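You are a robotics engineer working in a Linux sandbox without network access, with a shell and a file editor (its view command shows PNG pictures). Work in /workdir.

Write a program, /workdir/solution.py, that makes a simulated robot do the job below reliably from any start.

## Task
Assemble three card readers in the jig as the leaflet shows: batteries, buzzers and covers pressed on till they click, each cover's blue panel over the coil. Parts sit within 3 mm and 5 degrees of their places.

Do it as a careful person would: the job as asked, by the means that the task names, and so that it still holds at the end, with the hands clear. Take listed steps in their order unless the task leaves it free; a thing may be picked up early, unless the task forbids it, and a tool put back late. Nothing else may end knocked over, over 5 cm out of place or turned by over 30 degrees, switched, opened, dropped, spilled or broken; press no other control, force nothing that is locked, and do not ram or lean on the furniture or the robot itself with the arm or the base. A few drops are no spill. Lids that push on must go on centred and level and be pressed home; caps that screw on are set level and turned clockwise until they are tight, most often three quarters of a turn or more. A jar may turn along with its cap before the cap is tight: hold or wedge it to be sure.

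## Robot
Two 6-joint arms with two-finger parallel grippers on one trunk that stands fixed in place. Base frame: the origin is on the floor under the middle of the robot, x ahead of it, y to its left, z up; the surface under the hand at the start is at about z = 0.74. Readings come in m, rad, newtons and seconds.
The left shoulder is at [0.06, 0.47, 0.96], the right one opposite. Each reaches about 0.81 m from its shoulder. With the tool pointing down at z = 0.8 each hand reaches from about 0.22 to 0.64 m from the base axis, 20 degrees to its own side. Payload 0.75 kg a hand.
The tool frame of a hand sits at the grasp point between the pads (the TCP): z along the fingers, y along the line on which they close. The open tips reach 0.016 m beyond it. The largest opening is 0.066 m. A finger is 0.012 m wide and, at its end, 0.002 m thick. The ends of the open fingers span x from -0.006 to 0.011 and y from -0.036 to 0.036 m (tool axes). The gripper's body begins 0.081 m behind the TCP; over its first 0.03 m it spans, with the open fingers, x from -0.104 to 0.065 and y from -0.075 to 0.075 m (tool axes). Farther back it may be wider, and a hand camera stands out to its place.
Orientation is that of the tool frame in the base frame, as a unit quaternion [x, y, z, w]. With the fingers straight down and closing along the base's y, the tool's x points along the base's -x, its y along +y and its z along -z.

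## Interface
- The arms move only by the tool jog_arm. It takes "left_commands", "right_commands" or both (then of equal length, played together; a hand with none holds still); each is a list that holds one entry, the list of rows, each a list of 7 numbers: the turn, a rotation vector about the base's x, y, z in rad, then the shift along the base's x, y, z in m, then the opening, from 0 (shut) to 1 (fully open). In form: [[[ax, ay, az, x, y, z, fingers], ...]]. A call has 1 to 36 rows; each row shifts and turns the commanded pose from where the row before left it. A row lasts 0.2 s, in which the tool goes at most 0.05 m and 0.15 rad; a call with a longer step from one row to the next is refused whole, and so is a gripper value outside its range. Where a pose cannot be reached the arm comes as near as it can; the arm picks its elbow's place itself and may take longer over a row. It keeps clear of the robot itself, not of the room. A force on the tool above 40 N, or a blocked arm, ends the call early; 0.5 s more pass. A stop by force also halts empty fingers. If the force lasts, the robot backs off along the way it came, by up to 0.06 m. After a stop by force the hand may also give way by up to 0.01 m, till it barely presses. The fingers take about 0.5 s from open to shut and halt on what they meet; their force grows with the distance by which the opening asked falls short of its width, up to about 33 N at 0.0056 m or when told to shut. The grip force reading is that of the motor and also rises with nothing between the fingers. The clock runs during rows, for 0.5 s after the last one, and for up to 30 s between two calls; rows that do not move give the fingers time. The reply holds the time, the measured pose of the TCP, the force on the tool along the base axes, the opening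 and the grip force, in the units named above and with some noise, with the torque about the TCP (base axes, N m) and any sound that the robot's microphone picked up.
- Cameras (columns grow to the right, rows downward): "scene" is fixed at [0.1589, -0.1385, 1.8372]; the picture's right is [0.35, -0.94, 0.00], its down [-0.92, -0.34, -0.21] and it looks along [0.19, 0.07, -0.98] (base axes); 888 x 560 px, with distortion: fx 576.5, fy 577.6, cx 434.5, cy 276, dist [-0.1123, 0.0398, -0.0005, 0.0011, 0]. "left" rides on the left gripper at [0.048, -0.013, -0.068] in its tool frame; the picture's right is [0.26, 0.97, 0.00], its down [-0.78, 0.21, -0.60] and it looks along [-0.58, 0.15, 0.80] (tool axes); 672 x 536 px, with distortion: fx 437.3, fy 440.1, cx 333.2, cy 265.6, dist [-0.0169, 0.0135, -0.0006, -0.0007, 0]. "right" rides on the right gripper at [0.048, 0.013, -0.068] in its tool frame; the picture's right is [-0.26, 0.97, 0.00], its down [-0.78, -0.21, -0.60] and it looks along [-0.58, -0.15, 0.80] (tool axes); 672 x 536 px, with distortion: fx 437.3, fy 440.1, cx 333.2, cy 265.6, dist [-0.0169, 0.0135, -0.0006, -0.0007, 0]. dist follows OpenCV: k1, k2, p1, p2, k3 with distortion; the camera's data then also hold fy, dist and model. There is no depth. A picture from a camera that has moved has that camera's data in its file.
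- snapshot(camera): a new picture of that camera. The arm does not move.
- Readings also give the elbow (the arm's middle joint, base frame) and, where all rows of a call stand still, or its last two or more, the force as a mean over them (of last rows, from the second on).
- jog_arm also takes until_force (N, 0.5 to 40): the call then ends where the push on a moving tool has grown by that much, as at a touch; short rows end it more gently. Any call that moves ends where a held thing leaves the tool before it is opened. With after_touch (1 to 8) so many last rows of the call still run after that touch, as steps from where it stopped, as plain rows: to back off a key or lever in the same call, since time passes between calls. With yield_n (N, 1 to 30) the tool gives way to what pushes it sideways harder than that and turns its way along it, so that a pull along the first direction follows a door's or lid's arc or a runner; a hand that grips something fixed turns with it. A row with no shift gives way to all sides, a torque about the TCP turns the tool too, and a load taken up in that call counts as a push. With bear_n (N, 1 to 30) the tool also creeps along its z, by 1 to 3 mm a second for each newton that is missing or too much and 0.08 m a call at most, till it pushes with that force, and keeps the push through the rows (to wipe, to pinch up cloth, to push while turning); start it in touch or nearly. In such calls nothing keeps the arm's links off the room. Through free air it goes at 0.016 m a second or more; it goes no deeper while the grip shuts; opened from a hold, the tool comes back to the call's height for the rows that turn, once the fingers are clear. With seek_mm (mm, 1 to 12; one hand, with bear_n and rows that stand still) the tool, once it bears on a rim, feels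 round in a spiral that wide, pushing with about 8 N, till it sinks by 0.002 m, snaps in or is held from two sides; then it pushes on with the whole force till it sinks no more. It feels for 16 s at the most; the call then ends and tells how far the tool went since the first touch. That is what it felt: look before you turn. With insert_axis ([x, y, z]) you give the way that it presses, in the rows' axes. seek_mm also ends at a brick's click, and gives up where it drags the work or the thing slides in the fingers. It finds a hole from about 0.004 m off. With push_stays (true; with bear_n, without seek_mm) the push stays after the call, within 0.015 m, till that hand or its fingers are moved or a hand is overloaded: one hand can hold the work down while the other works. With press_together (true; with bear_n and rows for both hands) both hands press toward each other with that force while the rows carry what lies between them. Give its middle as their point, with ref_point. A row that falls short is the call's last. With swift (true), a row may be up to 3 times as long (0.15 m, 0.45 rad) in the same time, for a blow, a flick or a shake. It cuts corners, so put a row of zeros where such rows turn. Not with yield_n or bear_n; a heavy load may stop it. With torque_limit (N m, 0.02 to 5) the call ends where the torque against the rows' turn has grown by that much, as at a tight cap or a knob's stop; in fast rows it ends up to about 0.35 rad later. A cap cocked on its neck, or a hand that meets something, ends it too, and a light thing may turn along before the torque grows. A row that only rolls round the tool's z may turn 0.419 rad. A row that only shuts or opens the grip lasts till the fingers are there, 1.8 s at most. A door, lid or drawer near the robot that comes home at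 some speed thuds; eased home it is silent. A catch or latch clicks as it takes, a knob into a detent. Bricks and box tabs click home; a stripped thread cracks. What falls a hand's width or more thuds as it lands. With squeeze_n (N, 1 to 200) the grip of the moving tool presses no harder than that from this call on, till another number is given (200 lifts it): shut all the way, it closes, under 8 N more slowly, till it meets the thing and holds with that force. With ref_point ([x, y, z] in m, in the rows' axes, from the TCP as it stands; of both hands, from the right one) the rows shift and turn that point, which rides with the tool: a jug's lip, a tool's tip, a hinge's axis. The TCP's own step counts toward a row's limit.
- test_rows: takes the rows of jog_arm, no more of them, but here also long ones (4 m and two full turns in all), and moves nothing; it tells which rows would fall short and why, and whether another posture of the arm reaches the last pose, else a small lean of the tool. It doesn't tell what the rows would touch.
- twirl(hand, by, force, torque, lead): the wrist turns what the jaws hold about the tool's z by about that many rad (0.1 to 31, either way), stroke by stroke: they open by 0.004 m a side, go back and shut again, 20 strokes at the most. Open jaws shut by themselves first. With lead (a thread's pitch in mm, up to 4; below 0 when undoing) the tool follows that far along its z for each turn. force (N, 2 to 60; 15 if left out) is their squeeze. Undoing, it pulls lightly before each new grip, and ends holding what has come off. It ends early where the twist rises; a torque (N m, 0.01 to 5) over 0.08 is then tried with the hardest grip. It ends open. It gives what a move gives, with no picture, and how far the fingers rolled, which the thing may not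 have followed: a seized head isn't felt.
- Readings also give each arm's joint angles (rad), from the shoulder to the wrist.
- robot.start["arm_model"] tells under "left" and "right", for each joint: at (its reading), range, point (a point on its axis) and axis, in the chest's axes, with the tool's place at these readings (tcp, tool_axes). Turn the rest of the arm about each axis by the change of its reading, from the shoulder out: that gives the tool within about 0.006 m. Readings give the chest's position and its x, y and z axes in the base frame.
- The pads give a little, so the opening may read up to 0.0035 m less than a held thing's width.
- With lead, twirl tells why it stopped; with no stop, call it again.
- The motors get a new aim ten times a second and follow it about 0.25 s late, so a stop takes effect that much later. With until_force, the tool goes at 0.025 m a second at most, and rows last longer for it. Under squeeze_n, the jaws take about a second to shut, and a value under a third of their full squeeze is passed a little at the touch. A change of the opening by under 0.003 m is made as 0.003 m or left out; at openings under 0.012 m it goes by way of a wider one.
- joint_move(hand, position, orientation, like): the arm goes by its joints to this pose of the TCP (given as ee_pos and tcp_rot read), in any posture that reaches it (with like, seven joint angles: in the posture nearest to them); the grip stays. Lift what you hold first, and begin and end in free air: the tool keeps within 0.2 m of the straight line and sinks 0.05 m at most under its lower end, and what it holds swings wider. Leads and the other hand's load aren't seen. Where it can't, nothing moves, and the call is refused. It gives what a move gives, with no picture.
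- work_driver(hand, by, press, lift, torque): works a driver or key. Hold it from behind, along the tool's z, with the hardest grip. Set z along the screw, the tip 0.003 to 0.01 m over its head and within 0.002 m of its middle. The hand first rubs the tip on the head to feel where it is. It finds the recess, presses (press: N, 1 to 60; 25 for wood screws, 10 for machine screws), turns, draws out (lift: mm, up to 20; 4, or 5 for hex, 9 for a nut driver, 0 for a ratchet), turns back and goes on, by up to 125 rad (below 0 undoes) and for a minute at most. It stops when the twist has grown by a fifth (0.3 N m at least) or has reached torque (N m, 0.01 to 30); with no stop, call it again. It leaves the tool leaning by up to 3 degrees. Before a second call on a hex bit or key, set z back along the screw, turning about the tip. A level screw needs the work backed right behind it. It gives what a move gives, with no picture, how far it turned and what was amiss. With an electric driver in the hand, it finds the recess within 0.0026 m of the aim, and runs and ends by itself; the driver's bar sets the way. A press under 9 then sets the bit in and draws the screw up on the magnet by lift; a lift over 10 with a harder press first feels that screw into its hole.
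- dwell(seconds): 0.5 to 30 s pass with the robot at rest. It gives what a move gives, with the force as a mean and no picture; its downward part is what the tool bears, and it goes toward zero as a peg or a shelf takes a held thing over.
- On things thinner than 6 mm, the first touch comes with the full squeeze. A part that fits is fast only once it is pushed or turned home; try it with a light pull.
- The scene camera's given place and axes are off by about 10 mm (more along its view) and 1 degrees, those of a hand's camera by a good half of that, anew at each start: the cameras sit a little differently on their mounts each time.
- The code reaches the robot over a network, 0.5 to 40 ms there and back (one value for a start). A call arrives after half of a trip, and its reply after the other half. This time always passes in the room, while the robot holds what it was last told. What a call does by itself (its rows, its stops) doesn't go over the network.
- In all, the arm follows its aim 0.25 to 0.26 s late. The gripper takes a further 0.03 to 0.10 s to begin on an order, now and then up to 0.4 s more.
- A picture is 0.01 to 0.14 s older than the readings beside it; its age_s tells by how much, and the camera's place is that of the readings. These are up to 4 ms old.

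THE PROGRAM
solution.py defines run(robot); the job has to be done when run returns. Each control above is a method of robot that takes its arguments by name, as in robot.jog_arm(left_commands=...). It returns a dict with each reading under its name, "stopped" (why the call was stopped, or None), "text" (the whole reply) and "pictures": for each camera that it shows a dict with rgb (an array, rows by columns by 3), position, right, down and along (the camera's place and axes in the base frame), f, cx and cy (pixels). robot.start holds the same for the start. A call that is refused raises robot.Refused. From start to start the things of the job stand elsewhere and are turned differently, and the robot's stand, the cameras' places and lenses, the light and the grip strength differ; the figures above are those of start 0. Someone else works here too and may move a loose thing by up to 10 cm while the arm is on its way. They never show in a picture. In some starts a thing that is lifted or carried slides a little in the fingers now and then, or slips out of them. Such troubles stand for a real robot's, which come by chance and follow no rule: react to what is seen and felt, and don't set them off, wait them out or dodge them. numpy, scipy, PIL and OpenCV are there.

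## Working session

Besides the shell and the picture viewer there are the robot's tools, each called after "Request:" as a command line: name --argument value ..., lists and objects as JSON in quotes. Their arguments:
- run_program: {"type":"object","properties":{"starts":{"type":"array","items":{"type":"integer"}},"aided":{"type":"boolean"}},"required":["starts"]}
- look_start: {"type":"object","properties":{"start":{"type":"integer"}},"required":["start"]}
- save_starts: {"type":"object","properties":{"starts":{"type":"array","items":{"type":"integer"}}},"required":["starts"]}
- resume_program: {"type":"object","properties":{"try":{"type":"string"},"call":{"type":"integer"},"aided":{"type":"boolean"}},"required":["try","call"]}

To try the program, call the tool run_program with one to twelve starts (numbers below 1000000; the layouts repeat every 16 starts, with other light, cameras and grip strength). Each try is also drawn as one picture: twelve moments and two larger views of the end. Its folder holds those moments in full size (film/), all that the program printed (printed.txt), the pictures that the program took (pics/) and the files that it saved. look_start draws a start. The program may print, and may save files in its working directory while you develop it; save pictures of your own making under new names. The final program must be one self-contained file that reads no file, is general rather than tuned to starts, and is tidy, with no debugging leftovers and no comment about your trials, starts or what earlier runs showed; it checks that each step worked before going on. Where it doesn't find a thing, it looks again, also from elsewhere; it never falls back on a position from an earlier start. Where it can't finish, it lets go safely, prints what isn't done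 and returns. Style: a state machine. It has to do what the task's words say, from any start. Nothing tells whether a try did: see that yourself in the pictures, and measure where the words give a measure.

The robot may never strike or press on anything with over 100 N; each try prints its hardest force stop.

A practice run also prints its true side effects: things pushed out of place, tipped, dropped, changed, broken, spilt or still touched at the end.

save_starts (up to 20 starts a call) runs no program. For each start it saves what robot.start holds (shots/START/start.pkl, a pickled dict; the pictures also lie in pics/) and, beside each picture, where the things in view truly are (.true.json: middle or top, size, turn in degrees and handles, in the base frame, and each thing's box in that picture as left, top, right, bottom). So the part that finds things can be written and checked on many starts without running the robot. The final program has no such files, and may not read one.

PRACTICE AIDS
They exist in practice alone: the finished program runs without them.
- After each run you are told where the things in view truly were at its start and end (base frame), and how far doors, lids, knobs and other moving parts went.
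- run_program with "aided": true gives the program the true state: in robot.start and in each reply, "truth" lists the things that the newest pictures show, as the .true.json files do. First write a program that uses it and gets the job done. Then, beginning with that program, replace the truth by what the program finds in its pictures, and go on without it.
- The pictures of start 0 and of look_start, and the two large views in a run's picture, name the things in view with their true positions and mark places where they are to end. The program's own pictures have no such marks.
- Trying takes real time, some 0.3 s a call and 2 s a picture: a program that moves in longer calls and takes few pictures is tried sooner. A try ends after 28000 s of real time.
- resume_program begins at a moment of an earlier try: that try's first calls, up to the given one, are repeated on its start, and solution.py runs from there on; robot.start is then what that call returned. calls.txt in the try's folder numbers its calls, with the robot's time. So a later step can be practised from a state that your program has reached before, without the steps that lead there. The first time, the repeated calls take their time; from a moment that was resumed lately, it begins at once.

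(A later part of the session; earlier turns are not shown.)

Request:
run_program --starts '[147,148,149,150,151,152,153,154,155,156,157,158]' --aided true

```text
start 147: the program ran to its end; ended at 1137 s after 1054 calls; force stops 0; side effects: none; picture: runs/025_start147/film.png
truly, at the start (base frame, m): reader chassis middle [0.478, 0.229, 0.749], turned -115.0 degrees; reader board middle [0.363, 0.328, 0.756], turned -93.0 degrees; reader chassis middle [0.656, 0.354, 0.749], turned 111.0 degrees; reader board middle [0.361, 0.253, 0.756], turned -91.0 degrees; reader chassis middle [0.489, 0.448, 0.749], turned 119.0 degrees; reader board middle [0.36, 0.166, 0.756], turned -89.0 degrees; battery pack middle [0.292, -0.146, 0.747], turned 101.0 degrees; buzzer middle [0.351, 0.036, 0.747], turned -84.0 degrees; reader cover middle [0.399, -0.167, 0.75], turned 76.0 degrees; battery pack middle [0.39, -0.029, 0.747], turned -112.0 degrees; buzzer middle [0.376, 0.082, 0.747], turned -61.0 degrees; reader cover middle [0.639, -0.299, 0.75], turned 2.0 degrees; battery pack middle [0.372, -0.25, 0.747], turned -86.0 degrees; buzzer middle [0.417, -0.349, 0.747], turned -63.0 degrees; reader cover middle [0.478, -0.454, 0.75], turned 109.0 degrees; leaflet middle [0.666, 0.025, 0.887], turned -89.0 degrees
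truly, at the end (base frame, m): reader chassis middle [0.508, 0.01, 0.766], turned -90.0 degrees; reader chassis middle [0.508, -0.08, 0.766], turned -90.0 degrees; reader chassis middle [0.509, 0.099, 0.766], turned -90.0 degrees; reader cover middle [0.508, -0.08, 0.777], turned -90.0 degrees; reader cover middle [0.509, 0.099, 0.777], turned -90.0 degrees; reader cover middle [0.508, 0.01, 0.777], turned -90.0 degrees; untested board middle [0.306, -0.796, 0.777], turned -90.0 degrees; untested board middle [0.41, -0.796, 0.777], turned -90.0 degrees; untested board middle [0.306, -0.87, 0.777], turned -90.0 degrees
All three card readers are assembled.
END t=1137 calls=1054 cpu=96

start 148: the program ran to its end; ended at 1128 s after 965 calls; force stops 0; side effects: none; picture: runs/025_start148/film.png
truly, at the start (base frame, m): reader chassis middle [0.692, 0.456, 0.749], turned 142.0 degrees; reader board middle [0.413, 0.278, 0.756], turned -93.0 degrees; reader chassis middle [0.638, 0.239, 0.749], turned -126.0 degrees; reader board middle [0.413, 0.2, 0.756], turned -88.0 degrees; reader chassis middle [0.474, 0.398, 0.749], turned -9.0 degrees; reader board middle [0.413, 0.123, 0.756], turned -89.0 degrees; battery pack middle [0.487, -0.341, 0.747], turned -8.0 degrees; buzzer middle [0.514, -0.473, 0.747], turned 136.0 degrees; reader cover middle [0.428, -0.529, 0.75], turned 134.0 degrees; battery pack middle [0.436, 0.042, 0.747], turned -156.0 degrees; buzzer middle [0.453, -0.431, 0.747], turned 52.0 degrees; reader cover middle [0.604, -0.421, 0.75], turned 5.0 degrees; battery pack middle [0.333, 0.162, 0.747], turned 160.0 degrees; buzzer middle [0.332, -0.037, 0.747], turned 162.0 degrees; reader cover middle [0.481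, -0.258, 0.75], turned 94.0 degrees
truly, at the end (base frame, m): reader chassis middle [0.558, -0.041, 0.766], turned -90.0 degrees; reader chassis middle [0.558, -0.13, 0.766], turned -90.0 degrees; reader chassis middle [0.557, 0.051, 0.766], turned -90.0 degrees; reader cover middle [0.557, 0.051, 0.777], turned -90.0 degrees; reader cover middle [0.558, -0.041, 0.777], turned -90.0 degrees; reader cover middle [0.558, -0.13, 0.777], turned -90.0 degrees
All three card readers are assembled.
END t=1128 calls=965 cpu=106

start 149: the program ran to its end; ended at 901 s after 830 calls; force stops 0; side effects: none; picture: runs/025_start149/film.png
truly, at the start (base frame, m): reader chassis middle [0.29, 0.105, 0.749], turned -2.0 degrees; reader board middle [0.362, 0.231, 0.756], turned -98.0 degrees; reader chassis middle [0.396, 0.386, 0.749], turned 109.0 degrees; reader board middle [0.363, 0.15, 0.756], turned -88.0 degrees; reader chassis middle [0.535, 0.257, 0.749], turned -128.0 degrees; reader board middle [0.363, 0.072, 0.756], turned -86.0 degrees; battery pack middle [0.296, -0.105, 0.747], turned 92.0 degrees; buzzer middle [0.585, -0.302, 0.747], turned -30.0 degrees; reader cover middle [0.507, -0.288, 0.75], turned -29.0 degrees; battery pack middle [0.331, -0.182, 0.747], turned -68.0 degrees; buzzer middle [0.487, -0.519, 0.747], turned -47.0 degrees; reader cover middle [0.424, -0.4, 0.75], turned -92.0 degrees; battery pack middle [0.467, 0.101, 0.747], turned -139.0 degrees; buzzer middle [0.402, -0.115, 0.747], turned -145.0 degrees; reader cover middle [0.612, -0.465, 0.75], turned -80.0 degrees; leaflet middle [0.687, -0.097, 0.887], turned -90.0 degrees
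truly, at the end (base frame, m): reader chassis middle [0.508, -0.09, 0.766], turned -90.0 degrees; reader chassis middle [0.508, 0.0, 0.766], turned -90.0 degrees; reader board middle [0.531, 0.001, 0.774], turned -90.0 degrees; reader chassis middle [0.508, -0.179, 0.766], turned -90.0 degrees; reader cover middle [0.508, -0.179, 0.777], turned -90.0 degrees; reader cover middle [0.508, 0.0, 0.777], turned -90.0 degrees; battery pack middle [0.478, 0.013, 0.774], turned 90.0 degrees; reader cover middle [0.508, -0.09, 0.777], turned -90.0 degrees
All three card readers are assembled.
END t=901 calls=830 cpu=88

start 150: the program ran to its end; ended at 1114 s after 966 calls; force stops 0; side effects: none; picture: runs/025_start150/film.png
truly, at the start (base frame, m): reader chassis middle [0.47, 0.144, 0.749], turned 55.0 degrees; reader board middle [0.313, 0.228, 0.756], turned -93.0 degrees; reader chassis middle [0.299, 0.351, 0.749], turned 164.0 degrees; reader board middle [0.313, 0.15, 0.756], turned -88.0 degrees; reader chassis middle [0.421, 0.303, 0.749], turned -7.0 degrees; reader board middle [0.313, 0.072, 0.756], turned -86.0 degrees; battery pack middle [0.321, -0.085, 0.747], turned -140.0 degrees; buzzer middle [0.392, -0.394, 0.747], turned -101.0 degrees; reader cover middle [0.339, -0.336, 0.75], turned -92.0 degrees; battery pack middle [0.341, -0.469, 0.747], turned -46.0 degrees; buzzer middle [0.59, -0.37, 0.747], turned -172.0 degrees; reader cover middle [0.46, -0.385, 0.75], turned -8.0 degrees; battery pack middle [0.31, -0.224, 0.747], turned -135.0 degrees; buzzer middle [0.26, -0.118, 0.747], turned -178.0 degrees; reader cover middle [0.442, -0.571, 0.75], turned 33.0 degrees; leaflet middle [0.611, -0.088, 0.887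], turned -90.0 degrees
truly, at the end (base frame, m): reader chassis middle [0.458, -0.089, 0.766], turned -90.0 degrees; reader board middle [0.481, -0.179, 0.774], turned -90.0 degrees; reader chassis middle [0.459, -0.179, 0.766], turned -90.0 degrees; reader board middle [0.481, 0.0, 0.774], turned -90.0 degrees; reader chassis middle [0.458, 0.0, 0.766], turned -90.0 degrees; reader board middle [0.48, -0.089, 0.774], turned -89.0 degrees; battery pack middle [0.429, -0.167, 0.774], turned -91.0 degrees; reader cover middle [0.458, -0.089, 0.777], turned -90.0 degrees; reader cover middle [0.459, -0.179, 0.777], turned -90.0 degrees; reader cover middle [0.458, 0.0, 0.777], turned -90.0 degrees
insert: the chassis has turned in the fingers
grip: the chassis has turned in the fingers
insert: the cover has turned in the fingers
All three card readers are assembled.
END t=1114 calls=966 cpu=116

start 151: the program ran to its end; ended at 894 s after 677 calls; force stops 0; side effects: none; picture: runs/025_start151/film.png
truly, at the start (base frame, m): reader chassis middle [0.512, 0.063, 0.749], turned 76.0 degrees; reader board middle [0.36, 0.18, 0.756], turned -90.0 degrees; reader chassis middle [0.493, 0.196, 0.749], turned -167.0 degrees; reader board middle [0.363, 0.1, 0.756], turned -88.0 degrees; reader chassis middle [0.612, 0.252, 0.749], turned 39.0 degrees; reader board middle [0.363, 0.022, 0.756], turned -86.0 degrees; battery pack middle [0.337, -0.133, 0.747], turned 150.0 degrees; buzzer middle [0.385, -0.131, 0.747], turned 159.0 degrees; reader cover middle [0.433, -0.347, 0.75], turned -121.0 degrees; battery pack middle [0.329, -0.065, 0.747], turned -107.0 degrees; buzzer middle [0.489, -0.446, 0.747], turned -66.0 degrees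; reader cover middle [0.374, -0.564, 0.75], turned -89.0 degrees; battery pack middle [0.636, -0.398, 0.747], turned 71.0 degrees; buzzer middle [0.325, -0.288, 0.747], turned -74.0 degrees; reader cover middle [0.499, -0.561, 0.75], turned 180.0 degrees; leaflet middle [0.672, -0.104, 0.887], turned -87.0 degrees
truly, at the end (base frame, m): reader chassis middle [0.508, -0.049, 0.766], turned -90.0 degrees; reader board middle [0.53, -0.229, 0.774], turned -90.0 degrees; reader chassis middle [0.508, -0.141, 0.766], turned -90.0 degrees; reader board middle [0.531, -0.049, 0.774], turned -90.0 degrees; reader chassis middle [0.508, -0.23, 0.766], turned -90.0 degrees; reader board middle [0.53, -0.14, 0.774], turned -90.0 degrees; battery pack middle [0.478, -0.128, 0.774], turned 90.0 degrees; buzzer middle [0.385, -0.131, 0.747], turned 159.0 degrees; reader cover middle [0.433, -0.347, 0.75], turned -121.0 degrees; battery pack middle [0.478, -0.217, 0.774], turned -90.0 degrees; buzzer middle [0.476, -0.153, 0.773], turned -36.0 degrees; reader cover middle [0.374, -0.564, 0.75], turned -89.0 degrees; battery pack middle [0.478, -0.037, 0.774], turned 91.0 degrees; buzzer middle [0.325, -0.288, 0.747], turned -74.0 degrees; reader cover middle [0.499, -0.561, 0.75], turned 180.0 degrees
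Not done: the buzzer of reader 1, the buzzer of reader 3, the cover of reader 1, the cover of reader 2, the co
END t=894 calls=677 cpu=148

start 152: the program ran to its end; ended at 948 s after 819 calls; force stops 0; side effects: none; picture: runs/025_start152/film.png
truly, at the start (base frame, m): reader chassis middle [0.432, 0.275, 0.749], turned 78.0 degrees; reader board middle [0.313, 0.383, 0.756], turned -92.0 degrees; reader chassis middle [0.472, 0.372, 0.749], turned -85.0 degrees; reader board middle [0.313, 0.3, 0.756], turned -88.0 degrees; reader chassis middle [0.6, 0.511, 0.749], turned -149.0 degrees; reader board middle [0.311, 0.219, 0.756], turned -90.0 degrees; battery pack middle [0.245, 0.147, 0.747], turned 95.0 degrees; buzzer middle [0.523, -0.384, 0.747], turned 10.0 degrees; reader cover middle [0.559, -0.248, 0.75], turned -60.0 degrees; battery pack middle [0.401, -0.153, 0.747], turned 6.0 degrees; buzzer middle [0.316, -0.101, 0.747], turned -136.0 degrees; reader cover middle [0.328, -0.195, 0.75], turned 168.0 degrees; battery pack middle [0.249, -0.013, 0.747], turned 146.0 degrees; buzzer middle [0.593, -0.373, 0.747], turned -29.0 degrees; reader cover middle [0.319, -0.334, 0.75], turned 85.0 degrees; leaflet middle [0.613, 0.06, 0.887], turned -89.0 degrees
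truly, at the end (base frame, m): reader chassis middle [0.459, 0.149, 0.766], turned -90.0 degrees; reader chassis middle [0.458, 0.06, 0.766], turned -90.0 degrees; reader chassis middle [0.459, -0.03, 0.766], turned -90.0 degrees; reader cover middle [0.459, 0.149, 0.777], turned -90.0 degrees; reader cover middle [0.458, 0.06, 0.777], turned -90.0 degrees; reader cover middle [0.459, -0.03, 0.777], turned -90.0 degrees; untested board middle [0.256, -0.746, 0.777], turned -90.0 degrees; untested board middle [0.36, -0.746, 0.777], turned -90.0 degrees; small board tray middle [0.308, -0.82, 0.772], turned -90.0 degrees
All three card readers are assembled.
END t=948 calls=819 cpu=87

start 153: the program ran to its end; ended at 949 s after 809 calls; force stops 0; side effects: none; picture: runs/025_start153/film.png
truly, at the start (base frame, m): reader chassis middle [0.486, 0.198, 0.749], turned 152.0 degrees; reader board middle [0.363, 0.278, 0.756], turned -93.0 degrees; reader chassis middle [0.275, 0.236, 0.749], turned -179.0 degrees; reader board middle [0.361, 0.2, 0.756], turned -93.0 degrees; reader chassis middle [0.651, 0.432, 0.749], turned -159.0 degrees; reader board middle [0.363, 0.122, 0.756], turned -86.0 degrees; battery pack middle [0.352, -0.03, 0.747], turned -58.0 degrees; buzzer middle [0.299, -0.144, 0.747], turned 69.0 degrees; reader cover middle [0.391, -0.186, 0.75], turned -122.0 degrees; battery pack middle [0.359, -0.348, 0.747], turned -16.0 degrees; buzzer middle [0.29, -0.345, 0.747], turned 83.0 degrees; reader cover middle [0.54, -0.346, 0.75], turned -117.0 degrees; battery pack middle [0.302, 0.025, 0.747], turned -9.0 degrees; buzzer middle [0.487, -0.216, 0.747], turned 50.0 degrees; reader cover middle [0.501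, -0.516, 0.75], turned 132.0 degrees; leaflet middle [0.675, -0.003, 0.887], turned -89.0 degrees
truly, at the end (base frame, m): reader chassis middle [0.508, 0.051, 0.766], turned -90.0 degrees; reader chassis middle [0.509, -0.129, 0.766], turned -90.0 degrees; reader chassis middle [0.509, -0.039, 0.766], turned -90.0 degrees; reader cover middle [0.509, -0.129, 0.777], turned -90.0 degrees; reader cover middle [0.509, -0.039, 0.777], turned -90.0 degrees; reader cover middle [0.508, 0.051, 0.777], turned -90.0 degrees; untested board middle [0.306, -0.846, 0.777], turned -90.0 degrees; untested board middle [0.41, -0.846, 0.777], turned -90.0 degrees
All three card readers are assembled.
END t=949 calls=809 cpu=95

start 154: the program ran to its end; ended at 978 s after 887 calls; force stops 0; side effects: none; picture: runs/025_start154/film.png
truly, at the start (base frame, m): reader chassis middle [0.433, 0.235, 0.749], turned 80.0 degrees; reader board middle [0.313, 0.326, 0.756], turned -93.0 degrees; reader chassis middle [0.571, 0.305, 0.749], turned -94.0 degrees; reader board middle [0.313, 0.25, 0.756], turned -88.0 degrees; reader chassis middle [0.515, 0.422, 0.749], turned -44.0 degrees; reader board middle [0.313, 0.172, 0.756], turned -86.0 degrees; battery pack middle [0.358, -0.19, 0.747], turned 128.0 degrees; buzzer middle [0.497, -0.17, 0.747], turned -103.0 degrees; reader cover middle [0.362, -0.342, 0.75], turned 134.0 degrees; battery pack middle [0.318, -0.006, 0.747], turned 43.0 degrees; buzzer middle [0.231, -0.056, 0.747], turned -126.0 degrees; reader cover middle [0.534, -0.273, 0.75], turned 47.0 degrees; battery pack middle [0.304, 0.082, 0.747], turned 18.0 degrees; buzzer middle [0.257, -0.303, 0.747], turned -28.0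 degrees; reader cover middle [0.439, -0.455, 0.75], turned -100.0 degrees; leaflet middle [0.627, 0.028, 0.887], turned -93.0 degrees
truly, at the end (base frame, m): reader chassis middle [0.457, 0.009, 0.766], turned -90.0 degrees; reader chassis middle [0.458, -0.08, 0.766], turned -90.0 degrees; reader chassis middle [0.457, 0.1, 0.766], turned -90.0 degrees; reader cover middle [0.457, 0.009, 0.777], turned -90.0 degrees; reader cover middle [0.457, 0.1, 0.777], turned -90.0 degrees; reader cover middle [0.458, -0.08, 0.777], turned -90.0 degrees; untested board middle [0.36, -0.796, 0.777], turned -90.0 degrees; untested board middle [0.36, -0.87, 0.777], turned -90.0 degrees
All three card readers are assembled.
END t=978 calls=887 cpu=93

start 155: the program ran to its end; ended at 1136 s after 991 calls; force stops 0; side effects: none; picture: runs/025_start155/film.png
truly, at the start (base frame, m): reader chassis middle [0.466, 0.288, 0.749], turned 17.0 degrees; reader board middle [0.413, 0.18, 0.756], turned -97.0 degrees; reader chassis middle [0.637, 0.138, 0.749], turned -105.0 degrees; reader board middle [0.413, 0.1, 0.756], turned -88.0 degrees; reader chassis middle [0.332, 0.205, 0.749], turned 6.0 degrees; reader board middle [0.413, 0.022, 0.756], turned -86.0 degrees; battery pack middle [0.526, 0.097, 0.747], turned 91.0 degrees; buzzer middle [0.452, -0.149, 0.747], turned -117.0 degrees; reader cover middle [0.383, -0.365, 0.75], turned 155.0 degrees; battery pack middle [0.346, -0.101, 0.747], turned 94.0 degrees; buzzer middle [0.537, -0.339, 0.747], turned 36.0 degrees; reader cover middle [0.396, -0.546, 0.75], turned -176.0 degrees; battery pack middle [0.482, 0.045, 0.747], turned 34.0 degrees; buzzer middle [0.534, -0.566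, 0.747], turned -38.0 degrees; reader cover middle [0.501, -0.427, 0.75], turned 16.0 degrees; leaflet middle [0.732, -0.14, 0.887], turned -90.0 degrees
truly, at the end (base frame, m): reader chassis middle [0.557, -0.141, 0.766], turned -90.0 degrees; reader chassis middle [0.557, -0.23, 0.766], turned -90.0 degrees; reader chassis middle [0.557, -0.051, 0.766], turned -90.0 degrees; battery pack middle [0.527, -0.038, 0.774], turned 91.0 degrees; reader cover middle [0.557, -0.141, 0.777], turned -90.0 degrees; reader cover middle [0.557, -0.051, 0.777], turned -90.0 degrees; reader cover middle [0.557, -0.23, 0.777], turned -90.0 degrees
All three card readers are assembled.
END t=1136 calls=991 cpu=110

start 156: the program ran to its end; ended at 998 s after 909 calls; force stops 0; side effects: none; picture: runs/025_start156/film.png
truly, at the start (base frame, m): reader chassis middle [0.465, 0.137, 0.749], turned 43.0 degrees; reader board middle [0.313, 0.228, 0.756], turned -93.0 degrees; reader chassis middle [0.54, 0.307, 0.749], turned 64.0 degrees; reader board middle [0.313, 0.15, 0.756], turned -88.0 degrees; reader chassis middle [0.376, 0.33, 0.749], turned -56.0 degrees; reader board middle [0.313, 0.072, 0.756], turned -86.0 degrees; battery pack middle [0.349, -0.029, 0.747], turned 157.0 degrees; buzzer middle [0.41, -0.304, 0.747], turned -168.0 degrees; reader cover middle [0.439, -0.565, 0.75], turned -96.0 degrees; battery pack middle [0.248, -0.005, 0.747], turned -172.0 degrees; buzzer middle [0.34, -0.079, 0.747], turned -11.0 degrees; reader cover middle [0.328, -0.446, 0.75], turned -70.0 degrees; battery pack middle [0.332, -0.154, 0.747], turned 169.0 degrees; buzzer middle [0.493, -0.305, 0.747], turned -164.0 degrees;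 reader cover middle [0.605, -0.489, 0.75], turned 98.0 degrees; leaflet middle [0.632, -0.09, 0.887], turned -90.0 degrees
truly, at the end (base frame, m): reader chassis middle [0.458, -0.09, 0.766], turned -90.0 degrees; reader board middle [0.481, -0.179, 0.774], turned -90.0 degrees; reader chassis middle [0.459, -0.179, 0.766], turned -90.0 degrees; reader board middle [0.48, 0.0, 0.774], turned -90.0 degrees; reader chassis middle [0.459, 0.001, 0.766], turned -90.0 degrees; reader board middle [0.481, -0.089, 0.774], turned -90.0 degrees; battery pack middle [0.429, -0.167, 0.774], turned -90.0 degrees; buzzer middle [0.427, -0.012, 0.773], turned 39.0 degrees; reader cover middle [0.458, -0.09, 0.777], turned -90.0 degrees; battery pack middle [0.429, 0.013, 0.774], turned -90.0 degrees; buzzer middle [0.427, -0.192, 0.773], turned -31.0 degrees; reader cover middle [0.459, -0.179, 0.777], turned -90.0 degrees; battery pack middle [0.428, -0.077, 0.774], turned 91.0 degrees; buzzer middle [0.426, -0.102, 0.773], turned -135.0 degrees; reader cover middle [0.459, 0.001, 0.777], turned -90.0 degrees
All three card readers are assembled.
END t=998 calls=909 cpu=96

start 157: the program ran to its end; ended at 1083 s after 955 calls; force stops 0; side effects: none; picture: runs/025_start157/film.png
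truly, at the start (base frame, m): reader chassis middle [0.531, 0.189, 0.749], turned -125.0 degrees; reader board middle [0.363, 0.278, 0.756], turned -93.0 degrees; reader chassis middle [0.447, 0.386, 0.749], turned 69.0 degrees; reader board middle [0.363, 0.2, 0.756], turned -88.0 degrees; reader chassis middle [0.62, 0.383, 0.749], turned 126.0 degrees; reader board middle [0.363, 0.122, 0.756], turned -86.0 degrees; battery pack middle [0.402, -0.046, 0.747], turned 23.0 degrees; buzzer middle [0.493, -0.236, 0.747], turned 78.0 degrees; reader cover middle [0.66, -0.372, 0.75], turned 4.0 degrees; battery pack middle [0.451, -0.351, 0.747], turned -137.0 degrees; buzzer middle [0.533, -0.392, 0.747], turned -105.0 degrees; reader cover middle [0.312, -0.326, 0.75], turned -174.0 degrees; battery pack middle [0.29, 0.041, 0.747], turned -107.0 degrees; buzzer middle [0.38, 0.014, 0.747], turned -170.0 degrees; reader cover middle [0.331, -0.46, 0.75], turned 99.0 degrees; leaflet middle [0.688, 0.041, 0.887], turned -90.0 degrees
truly, at the end (base frame, m): reader chassis middle [0.508, -0.04, 0.766], turned -90.0 degrees; reader chassis middle [0.508, 0.049, 0.766], turned -90.0 degrees; reader chassis middle [0.509, -0.129, 0.766], turned -90.0 degrees; reader cover middle [0.508, 0.049, 0.777], turned -90.0 degrees; reader cover middle [0.508, -0.04, 0.777], turned -90.0 degrees; reader cover middle [0.509, -0.129, 0.777], turned -90.0 degrees; untested board middle [0.306, -0.846, 0.777], turned -90.0 degrees; untested board middle [0.41, -0.846, 0.777], turned -90.0 degrees
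All three card readers are assembled.
END t=1083 calls=955 cpu=96

start 158: the program ran to its end; ended at 1166 s after 1001 calls; force stops 0; side effects: none; picture: runs/025_start158/film.png
truly, at the start (base frame, m): reader chassis middle [0.537, 0.119, 0.749], turned -80.0 degrees; reader board middle [0.413, 0.228, 0.756], turned -93.0 degrees; reader chassis middle [0.555, 0.223, 0.749], turned -115.0 degrees; reader board middle [0.413, 0.15, 0.756], turned -88.0 degrees; reader chassis middle [0.536, 0.383, 0.749], turned 37.0 degrees; reader board middle [0.415, 0.071, 0.756], turned -89.0 degrees; battery pack middle [0.448, -0.211, 0.747], turned -89.0 degrees; buzzer middle [0.338, -0.044, 0.747], turned -162.0 degrees; reader cover middle [0.581, -0.294, 0.75], turned -77.0 degrees; battery pack middle [0.362, -0.113, 0.747], turned 86.0 degrees; buzzer middle [0.343, -0.303, 0.747], turned 6.0 degrees; reader cover middle [0.713, -0.346, 0.75], turned -163.0 degrees; battery pack middle [0.458, -0.052, 0.747], turned 47.0 degrees; buzzer middle [0.409, -0.251, 0.747], turned -144.0 degrees; reader cover middle [0.5, -0.52, 0.75], turned 18.0 degrees
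truly, at the end (base frame, m): reader chassis middle [0.557, -0.001, 0.766], turned -90.0 degrees; reader chassis middle [0.558, -0.091, 0.766], turned -90.0 degrees; reader board middle [0.579, 0.0, 0.774], turned -90.0 degrees; reader chassis middle [0.559, -0.179, 0.766], turned -90.0 degrees; reader board middle [0.58, -0.091, 0.774], turned -90.0 degrees; reader cover middle [0.559, -0.179, 0.777], turned -90.0 degrees; battery pack middle [0.528, -0.078, 0.774], turned -89.0 degrees; reader cover middle [0.557, -0.001, 0.777], turned -90.0 degrees; battery pack middle [0.527, 0.012, 0.774], turned 91.0 degrees; reader cover middle [0.558, -0.091, 0.777], turned -90.0 degrees
inspect: the board of reader 1 does not sit in its place
All three card readers are assembled.
END t=1166 calls=1001 cpu=109
```

```bash
cd /workdir && ./pl 025_start151 | grep -v -E '^ (line|lower|lean|open)' | tail -150 | cut -c1-170 | head -110
```

```text
 held #492 q0.91 n173 s0 [-0.1 0.1 0.2 0.5 -0.3 -0.1]
 look #492 r: batt q0.91 s0
[#492 586s] BRING 
[#493 589s] INSERT 
 look #494 r: jig q0.89 s1, chas q0.75 s0, chas q0.84 s0, boar q0.74 s2, boar q0.91 s0, batt q0.98 s1
 look #500 r: jig q0.88 s1, chas q0.76 s0, chas q0.81 s0, boar q0.71 s1, boar q0.77 s0, batt q0.98 s1
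 #512 None ['heard: snap']
[#515 611s] INSPECT 
 look #516 r: chas q0.67 s3, batt q0.94 s0, jig q0.88 s0, chas q0.77 s0, boar q0.81 s1, boar q0.91 s0, batt q0.96 s0
 offset [-0.1 -0.1 0.2 -0.4 0.3 0.2]
[#516 611s] APPROACH right batt(636,-402) pitch -20 -> nest 0 cost 0.5
 look #518 r: batt q0.91 s5
[#518 620s] GRIP 
 held #535 q0.85 n98 s5 [-0.1 0.4 -0.6 -0.5 3.8 -0.3]
 look #535 r: batt q0.85 s5
[#535 634s] BRING 
[#536 638s] INSERT 
 look #537 r: jig q0.88 s2, chas q0.74 s1, boar q0.93 s2, batt q0.98 s3
 look #546 r: jig q0.87 s2, chas q0.67 s0, boar q0.92 s3, batt q0.97 s0
 #555 None ['heard: snap']
[#558 660s] INSPECT 
 look #559 r: chas q0.73 s2, batt q1.00 s0, jig q0.88 s0, chas q0.66 s1, boar q0.93 s3, batt q0.95 s3
 offset [-0.1 0.3 0.1 0.9 0.1 1.3]
[#559 660s] APPROACH right buzz(385,-134) pitch 0 -> nest 1 cost 0.3
 unseen #561 buzz(385,-134)
 forget buzz(385,-134)
 look #561 r: jig q0.69 s1, chas q0.67 s0, batt q0.91 s2
[#561 664s] SEARCH 
 look #563 r: leaf q0.99 s1, jig q0.78 s1, chas q0.75 s0, chas q0.64 s0, chas q0.67 s0, boar q0.90 s1, boar q0.86 s0, boar q0.88 s0, batt q1.00 s0, batt q0.96 s0, batt q1
[#563 668s] SEARCH 
 unseen #565 buzz(325,-291)
 forget buzz(325,-291)
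 look #565 r: leaf q0.84 s1, jig q0.82 s0, chas q0.76 s0, boar q0.93 s0, batt q0.97 s0, cove q1.00 s0
[#565 674s] SEARCH 
 look #567 r: jig q0.76 s0, chas q0.64 s0, chas q0.75 s0, boar q0.88 s0, batt q0.81 s0, batt q1.00 s0, cove q0.98 s2
 new buzz(387,-133) buzz q1.00 s0 z-4 t1 FALLEN
[#567 679s] VISIT 
 forget buzz(387,-133)
 look #569 r: jig q0.70 s0, chas q0.55 s1, chas q0.71 s0, batt q0.90 s1
[#569 684s] SEARCH 
 look #571 r: jig q0.77 s0, chas q0.77 s0, chas q0.74 s0, boar q0.94 s0, boar q0.81 s0, batt q1.00 s0, batt q1.00 s0, batt q1.00 s0, cove q1.00 s0
[#571 690s] SEARCH 
 look #573 r: leaf q1.00 s1, jig q0.82 s1, chas q0.78 s0, chas q0.77 s0, chas q0.59 s0, boar q0.94 s0, boar q0.84 s0, boar q0.86 s0, batt q1.00 s0, batt q0.97 s0, batt q1
[#573 697s] APPROACH right buzz(488,-450) pitch 0 -> nest 1 cost 0.3
 look #575 r: cove q1.00 s0, buzz q0.99 s0
[#575 704s] GRIP 
 held #592 q0.89 n84 s1 [-1.2 -0.1 -0.5 0.3 0.4 -0.1]
 look #592 r: buzz q0.89 s1, cove q1.00 s0
[#592 718s] BRING 
[#593 721s] INSERT 
 look #594 r: jig q0.88 s0, chas q0.72 s0, chas q0.77 s0, chas q0.75 s0, boar q0.95 s1, boar q0.77 s0, batt q0.78 s2, batt q0.88 s1
 look #600 r: jig q0.89 s0, chas q0.69 s0, chas q0.75 s0, boar q0.89 s1, boar q0.84 s0, batt q0.70 s1, batt q1.00 s1
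 #610 None ['heard: snap']
[#613 740s] INSPECT 
 unseen #614 buzz(476,-156)
 unseen #614 buzz(476,-157)
 look #614 r: chas q0.69 s4, jig q0.86 s0, chas q0.76 s0, chas q0.78 s0, boar q0.94 s2, boar q0.84 s0, batt q0.94 s1, batt q0.76 s0
 offset [0.0 -0.0 0.0 -0.0 -0.0 -0.0]
[#614 740s] SEARCH 
 look #617 l: 
[#617 748s] SEARCH 
 look #619 l: 
[#619 752s] SEARCH 
 look #621 l: leaf q1.00 s3, jig q0.69 s1, chas q0.71 s0, batt q0.98 s1
[#621 756s] SEARCH 
 look #624 r: cove q1.00 s0, cove q1.00 s0
[#624 763s] SEARCH 
 look #626 r: leaf q0.79 s0, jig q0.81 s0, chas q0.79 s0, chas q0.84 s0, boar q0.94 s1, boar q0.89 s0, batt q1.00 s0, batt q0.93 s0, buzz q0.88 s0, cove q1.00 s0, cove q0
[#626 767s] SEARCH 
 unseen #628 batt(477,-221)
 unseen #628 batt(478,-40)
 look #628 r: jig q0.76 s0, chas q0.79 s0, chas q0.77 s0, boar q0.84 s0, batt q0.97 s0, buzz q0.88 s0, cove q1.00 s0
 new buzz(386,-133) buzz q0.99 s0 z-2 t0 FALLEN
 new buzz(326,-291) buzz q1.00 s0 z-2 t0 FALLEN
[#628 773s] VISIT 
 forget buzz(386,-133)
 look #630 r: jig q0.72 s0, chas q0.49 s0, chas q0.69 s0, batt q0.93 s0
[#630 777s] VISIT 
 forget buzz(326,-291)
 look #632 r: cove q1.00 s0
[#632 781s] SEARCH 
 look #634 r: jig q0.81 s0, chas q0.74 s0, chas q0.78 s0, chas q0.88 s0, boar q0.92 s0, boar q0.89 s0, batt q0.81 s0, batt q0.92 s0, buzz q0.80 s0, cove q1.00 s0
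[#634 784s] SEARCH 
 look #636 r: jig q0.81 s2, cove q1.00 s0
[#636 792s] SEARCH 
 look #638 r: leaf q0.89 s1, jig q0.80 s1, chas q0.75 s0, chas q0.77 s0, chas q0.83 s0, boar q0.94 s0, boar q0.84 s0, boar q0.81 s1, batt q1.00 s0, batt q0.98 s0, batt q0
[#638 796s] SEARCH 
 look #640 r: jig q0.45 s0, cove q1.00 s1, cove q1.00 s0, cove q1.00 s0
[#640 801s] SEARCH 
 look #642 r: jig q0.77 s2, chas q0.79 s0, boar q0.97 s0, batt q0.93 s0, cove q0.99 s0
 new buzz(325,-294) buzz q0.99 s0 z-4 t0 FALLEN
[#642 806s] VISIT 
 forget buzz(325,-294)
 look #644 r: 
 new buzz(325,-290) buzz q0.69 s1 z-1 t2 FALLEN
 forget buzz(325,-290)
 new buzz(325,-291) buzz q0.73 s0 z-1 t2 FALLEN
 offset [-204.3 -179.0 -26.6 1.7 -1.0 -3.2]
 offset [-156.9 -4.7 -27.2 1.8 -1.1 -3.3]
[#644 811s] APPROACH right buzz(325,-291) pitch -5 -> nest 0 cost 0.3
 unseen #646 buzz(325,-291)
 forget buzz(325,-291)
 look #646 r: cove q1.00 s0
[#646 816s] SEARCH 
 unseen #648 buzz(476,-157)
 look #648 r: jig q0.75 s1, chas q0.79 s0, boar q0.93 s0, batt q1.00 s0, batt q0.96 s0, cove q0.97 s1, cove q0.99 s0, cove q1.00 s0
[#648 820s] SEARCH 
 unseen #650 buzz(476,-157)
 look #650 r: leaf q1.00 s1, jig q0.84 s0, chas q0.77 s0, chas q0.76 s0, boar q0.88 s0, boar q0.82 s0, batt q1.00 s0, cove q0.89 s0, cove q1.00 s0
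 new buzz(326,-291) buzz q0.99 s0 z-3 t0 FALLEN
```

```bash
cd /workdir && export OMP_NUM_THREADS=1 OPENBLAS_NUM_THREADS=1; python3 dev/z9.py 3 025_start151:561 025_start151:569 025_start151:575 025_start151:614 025_start151:632 025_start151:646; cat src/f_find.py src/c_parts.py
```

```text
# Lightness, redness and blueness as log ratios to the bench's colour: means, then spreads.
COLOURS = {
    'table': ((-0.08, 0.0, 0.0), (0.25, 0.045, 0.05)),
    'grey': ((-0.12, -0.14, 0.19), (0.28, 0.04, 0.045)),
    'white': ((0.38, -0.12, 0.145), (0.14, 0.04, 0.04)),
    'navy': ((-0.44, -0.34, 0.53), (0.25, 0.08, 0.09)),
    'blue': ((-0.26, -0.48, 0.53), (0.26, 0.08, 0.08)),
    'sky': ((0.08, -0.54, 0.36), (0.26, 0.1, 0.07)),
    'yellow': ((0.1, 0.02, -0.7), (0.35, 0.08, 0.3)),
    'green': ((0.2, -0.17, -0.04), (0.2, 0.05, 0.07)),
    'black': ((-0.93, -0.1, 0.13), (0.28, 0.06, 0.09)),
}
LOOKS_LIKE = {'grey': ['grey'], 'shade': ['grey'], 'white': ['white', 'grey'], 'gold': ['yellow', 'table'],
              'navy': ['navy', 'blue'], 'blue': ['blue', 'navy'], 'sky': ['sky'], 'yellow': ['yellow'],
              'green': ['green'], 'pale': ['green'], 'black': ['black']}
KEY_PAINT = {'jig': 'blue', 'chassis': 'grey', 'board': 'green', 'battery': 'sky', 'buzzer': 'black', 'cover': 'white'}
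CELL = {'jig': 4 * MM, 'chassis': 2 * MM, 'board': 1.5 * MM, 'battery': MM, 'buzzer': MM, 'cover': 2 * MM}
SEARCH_YAWS = {'jig': np.arange(-110, -69, 4) * DEG, 'battery': np.arange(0, 180, 12) * DEG, 'buzzer': [0.0],
               **dict.fromkeys(('chassis', 'board', 'cover'), np.arange(0, 360, 10) * DEG)}


def colour_features(rgb):
    logs = np.log(cv2.GaussianBlur(rgb.astype(np.float32), (0, 0), 1.1) + 6)
    return np.dstack([logs[..., 1], logs[..., 0] - logs[..., 1], logs[..., 2] - logs[..., 1]])


def bench_colour(features, known=None):
    light, red, blue = features[::3, ::3].reshape(-1, 3).T
    wood = (red - blue > 0.17) & (red - blue < 0.7) & (red > 0.03) & (blue < -0.03) & (light > 4.2)
    if wood.mean() < (0.002 if known is None else 0.12):
        return np.array([4.9, 0.14, -0.17]) if known is None else known
    return np.array([np.percentile(light[wood], 60), np.median(red[wood]), np.median(blue[wood])])


def colour_chances(features, bench):
    """For each colour class a map of how likely each pixel belongs to it."""
    relative = features - bench.astype(np.float32)
    odds = {}
    for name, (mean, spread) in COLOURS.items():
        square = cv2.transform(((relative - np.float32(mean)) / np.float32(spread)) ** 2, np.ones((1, 3), np.float32))
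        odds[name] = (1 + square / 8) ** -5.5 / np.float32(np.prod(spread))
    total = sum(odds.values()) + np.float32(0.3)
    return {name: value / total for name, value in odds.items()}


def fill_shape(image, shape, pose, to_pixels, values=None):
    """Paints the solids of a shape into an image, from the lowest up."""
    points = carry(pose, np.vstack(shape.corners))
    bounds = np.cumsum([0] + [len(c) for c in shape.corners])
    pixels = np.round(np.clip(to_pixels(points), -3000, 3000) * 8).astype(np.int32)
    for k in np.argsort(np.maximum.reduceat(points[:, 2], bounds[:-1]), kind='stable'):
        hull = cv2.convexHull(pixels[bounds[k]:bounds[k + 1]])
        cv2.fillConvexPoly(image, hull, 1 if values is None else int(values[k]), 8, 3)
    return image


class Plan:
    """A picture's colour classes, laid out on a level plane."""

    def __init__(self, view, low, high, z, cell):
        self.view, self.low, self.z, self.cell = view, np.array(low), z, cell
        xs, ys = (np.arange(a, b, cell) for a, b in zip(low, high))
        points = carry(inv(view.pose), np.dstack([*np.meshgrid(xs, ys), np.full((len(ys), len(xs)), z)]))
        self.grid = view.pixels(points).astype(np.float32)
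        self.shown = (self.lay(view.clear, 0) > 0.9) & (points[..., 2] > 0.02)
        self.maps = {}

    def lay(self, image, outside):
        return cv2.remap(image, self.grid, None, cv2.INTER_LINEAR, borderValue=outside)

    def chance(self, classes):
        """+1 where the picture shows one of these classes, -1 where it shows another, 0 where it is hidden."""
        key = tuple(classes)
        if key not in self.maps:
            chance = sum(self.view.chances[name] * weight for name, weight in zip(classes, (1, 0.7)))
            self.maps[key] = (2 * self.lay(chance, 0) - 1) * self.shown
        return self.maps[key]

    def stencil(self, shape, pose, ground):
        """The parts of a shape's picture on this plane, centred on its origin: pairs of a chance map and a mask."""
        eye, edge = self.view.pose[:3, 3], max(2, round(0.005 / self.cell))

        def to_cells(points):
            flat = eye + (points - eye) * ((self.z - eye[2]) / np.minimum(points[:, 2:] - eye[2], -0.01))
            return (flat[:, :2] - pose[:2, 3]) / self.cell

        half = int(min(np.abs(to_cells(carry(pose, np.vstack(shape.corners)))).max(), 70)) + edge + 2
        image = np.zeros((2 * half + 1,) * 2, np.uint8)
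        fill_shape(image, shape, pose, lambda points: to_cells(points) + half, shape.paints + 1)
        body = (image > 0).astype(np.uint8)
        ring = cv2.dilate(body, np.ones((2 * edge + 1,) * 2, np.uint8)) > body
        groups = {}
        for name, classes in LOOKS_LIKE.items():
            groups[tuple(classes)] = groups.get(tuple(classes), False) | (image == PAINT_INDEX[name] + 1)
        return [(self.chance(classes), mask) for classes, mask in groups.items() if mask.any()] + [(ground, ring)], half

    def scores(self, shape, pose, ground, box):
        """How well the shape, turned as in `pose`, fits with its origin on each cell of a box of the plane."""
        parts, half = self.stencil(shape, pose, ground)
        total, weights = 0, 0
        for chance, mask in parts:
            padded = np.pad(chance, half)[box[1]:box[3] + 2 * half, box[0]:box[2] + 2 * half]
            weight = mask.sum() ** 0.6
            total = total + weight / mask.sum() * cv2.matchTemplate(padded, mask.astype(np.float32), cv2.TM_CCORR)
            weights += weight
        return total / weights


def candidates(view, kind, low, high, rest, grounds, least):
    """Poses in an area, best first, at which the picture's colours fit a part that lies as `rest` says.

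    It lies on one of these colours or, with none given, on any but its own."""
    shape, cell = SEARCH_SHAPES[kind], CELL[kind]
    top = shape.heights(rest)
    size = np.sort(shape.high - shape.low)
    plan = Plan(view, np.array(low) - size[2] / 2, np.array(high) + size[2] / 2, (top.min() + 2 * top.max()) / 3, cell)
    width = int(0.7 * size[1] / cell) | 1
    own = plan.chance(LOOKS_LIKE[KEY_PAINT[kind]])
    dense, ground = cv2.blur(np.maximum(own, 0), (width, width)), plan.chance(grounds) if grounds else -own
    count, _, boxes, centres = cv2.connectedComponentsWithStats((dense > 0.15).astype(np.uint8))
    found = []
    for (x, y, w, h, _), centre in zip(boxes[1:], centres[1:]):
        box = [max(x - width, 0), max(y - width, 0), min(x + w + width, dense.shape[1]),
               min(y + h + width, dense.shape[0])]
        turned = [frame(np.r_[plan.low + centre * cell, 0], rot_z(yaw)) @ rest for yaw in SEARCH_YAWS[kind]]
        scores = np.array([plan.scores(shape, pose, ground, box) for pose in turned])
        for _ in range(3):
            k, row, column = np.unravel_index(scores.argmax(), scores.shape)
            if scores[k, row, column] < least:
                break
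            place = plan.low + (np.array([column, row]) + box[:2]) * cell
            if np.all((place > low) & (place < high)):
                found.append((-scores[k, row, column], frame(np.r_[place, rest[2, 3]], turned[k][:3, :3])))
            scores[:, max(row - width, 0):row + width + 1, max(column - width, 0):column + width + 1] = -1
    return [pose for _, pose in sorted(found, key=lambda item: item[0])]

# Part frames: x to the right, y toward the coil end, z up from the underside; mm.

SMALL, LARGE = ('battery', 'buzzer'), ('chassis', 'cover')
NEST_PITCH = 90
PAD_TOP = 17


def jig_shape(masked=False):
    shape = Shape().wall('blue', -135, 135, -75, 75, 0, 12, 1, (1, 1, 1, 1))
    for x in (-NEST_PITCH, 0, NEST_PITCH):
        shape.box('white', x - 20, x + 20, -46, 46, 12, PAD_TOP)
        if masked:
            shape.box('any', x - 27, x + 27, -56, 56, 12, 32)
        shape.wall('yellow', x - 5, x + 5, -61.9, -49.9, 12, 23, 2.5, (1.5,) * 4)
        for a in (-1, 1):
            for b in (-1, 1):
                shape.wall('white', x + a * 27.6, x + a * 32.6, b * 40, b * 61.6, 12, 23, 2.8, (1.7,) * 4)
                shape.wall('white', x + a * 14, x + a * 32.6, b * 56.6, b * 61.6, 12, 23, 2.8, (1.7,) * 4)
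    return shape.done()


def chassis_shape():
    shape, rim = Shape(), rounded(-27, 27, -56, 56, 4)
    shape.prism('grey', np.vstack([[[-27, -49], [27, -49]], rim[10:]]), 0.3, 8.9)
    shape.prism('grey', np.vstack([rim[:5], [[-6.1, -56], [-6.1, -49], [-27, -49]]]), 0.3, 8.9)
    shape.prism('grey', np.vstack([rim[5:10], [[27, -49], [6.1, -49], [6.1, -56]]]), 0.3, 8.9)
    shape.box('grey', -15.85, 15.85, -1.85, 45.9, 8.9, 11.9)
    tall, low = (8.9, 18, 1.7, (0.95,) * 4), (8.9, 13.9, 1.5, (0.72,) * 4)
    shape.wall('grey', -24.4, 24.4, 50.65, 53.4, *tall).wall('grey', -24.4, -21.65, 38, 53.4, *tall)
    shape.wall('grey', 11.65, 24.4, 34.65, 53.4, *tall)
    for k in (-1, 1):
        shape.wall('grey', k * 21.65, k * 24.4, -9.4, 2.85, *tall).wall('grey', k * 10.1, k * 24.4, -9.4, -6.65, *tall)
        shape.wall('grey', -12.5 + k * 9.6, -12.5 + k * 11.7, -48.8, -11.4, *low)
        shape.wall('grey', -24.2, -0.8, -30.1 + k * 16.6, -30.1 + k * 18.7, *low)
        shape.wall('grey', k * 12.15, k * 24.4, -53.4, -50.4, 8.9, 14.4, 1.5, (0.9,) * 4)
        shape.mark('gold', rect(-15.5, -9.5, -32.1 + k * 11, -28.1 + k * 11), 8.9)
    shape.prism('grey', circle(12.5, -32.05, 10.85), 8.9, 14.1).mark('shade', circle(12.5, -32.05, 8.4), 14.1)
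    return shape.done()


def board_shape():
    def oval(a, b):
        ring = circle(0, 0, 1)
        return np.sign(ring) * np.abs(ring) ** 0.78 * [a, b] + [-4.75, 14.35]

    shape = Shape()
    for paint, z0, z1 in (('black', 0, 2.6), ('green', 2.6, 4.4)):
        shape.box(paint, -21, 21, -28, 12, z0, z1).box(paint, -21, 11.05, 12, 28, z0, z1)
    shape.prism('black', oval(13.35, 10.25), 4.4, 10.3).mark('pale', oval(10.15, 7.1), 10.3)
    shape.box('black', -12.2, -3.45, -18.4, -9.5, 4.4, 6.2).box('black', 9.5, 16.45, -0.5, 4.5, 4.4, 5.7)
    return shape.box('black', 7.2, 12.9, -20.9, -16.9, 4.4, 5.8).done()


def battery_shape():
    body = rect(-9, 9, -16, 16)
    return Shape().prism('sky', rect(-7.8, 7.8, -14.8, 14.8), 0, 1.45, body).prism('sky', body, 1.45, 14).done()


def buzzer_shape():
    shape = Shape().prism('black', circle(0, 0, 7, 32), 0, 1.5, circle(0, 0, 8, 32))
    return shape.prism('black', circle(0, 0, 8, 32), 1.5, 14).mark('gold', circle(0, 0, 1.7, 12), 14).done()


def cover_shape():
    shape = Shape().prism('white', rounded(-27, 27, -56, 56, 4), 0.2, 21)
    shape.mark('navy', rounded(-21.9, 21.9, 11.35, 51.2, 3.9), 21)
    for y in (-26, -30, -34, -38):
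        shape.mark('black', rect(6.05, 19.05, y - 0.6, y + 0.6), 21)
    return shape.done()


def leaflet_shape():
    return Shape().prism('white', rect(-210, 210, -60, -55), 0.5, 295, rect(-210, 210, 19, 24)).done()


def finger_section(opening, back):
    """The outline of one finger, `back` mm behind its tip, in the tool's frame."""
    return rect(-1.53 - 0.36 * back, 8.5 + 0.2 * back, opening / 2 + 0.1 * back, opening / 2 + 1.67 + 0.43 * back)


def fingers_shape(opening):
    shape = Shape()
    for side in (1, -1):
        tip, middle, root = ((finger_section(opening / MM, back) * [1, side])[::side] for back in (0, 46, 66))
        shape.prism('finger', middle, -30, 16, tip).prism('finger', root, -50, -30, middle, edges=False)
    return shape.done()


SHAPES = {'jig': jig_shape(), 'leaflet': leaflet_shape(), 'chassis': chassis_shape(), 'board': board_shape(),
          'battery': battery_shape(), 'buzzer': buzzer_shape(), 'cover': cover_shape()}
SEARCH_SHAPES = {**SHAPES, 'jig': jig_shape(masked=True)}
TUMBLED_SHAPES = {**SHAPES, 'battery': Shape().box('sky', -9, 9, -16, 16, 0.2, 14.6).done()}
```

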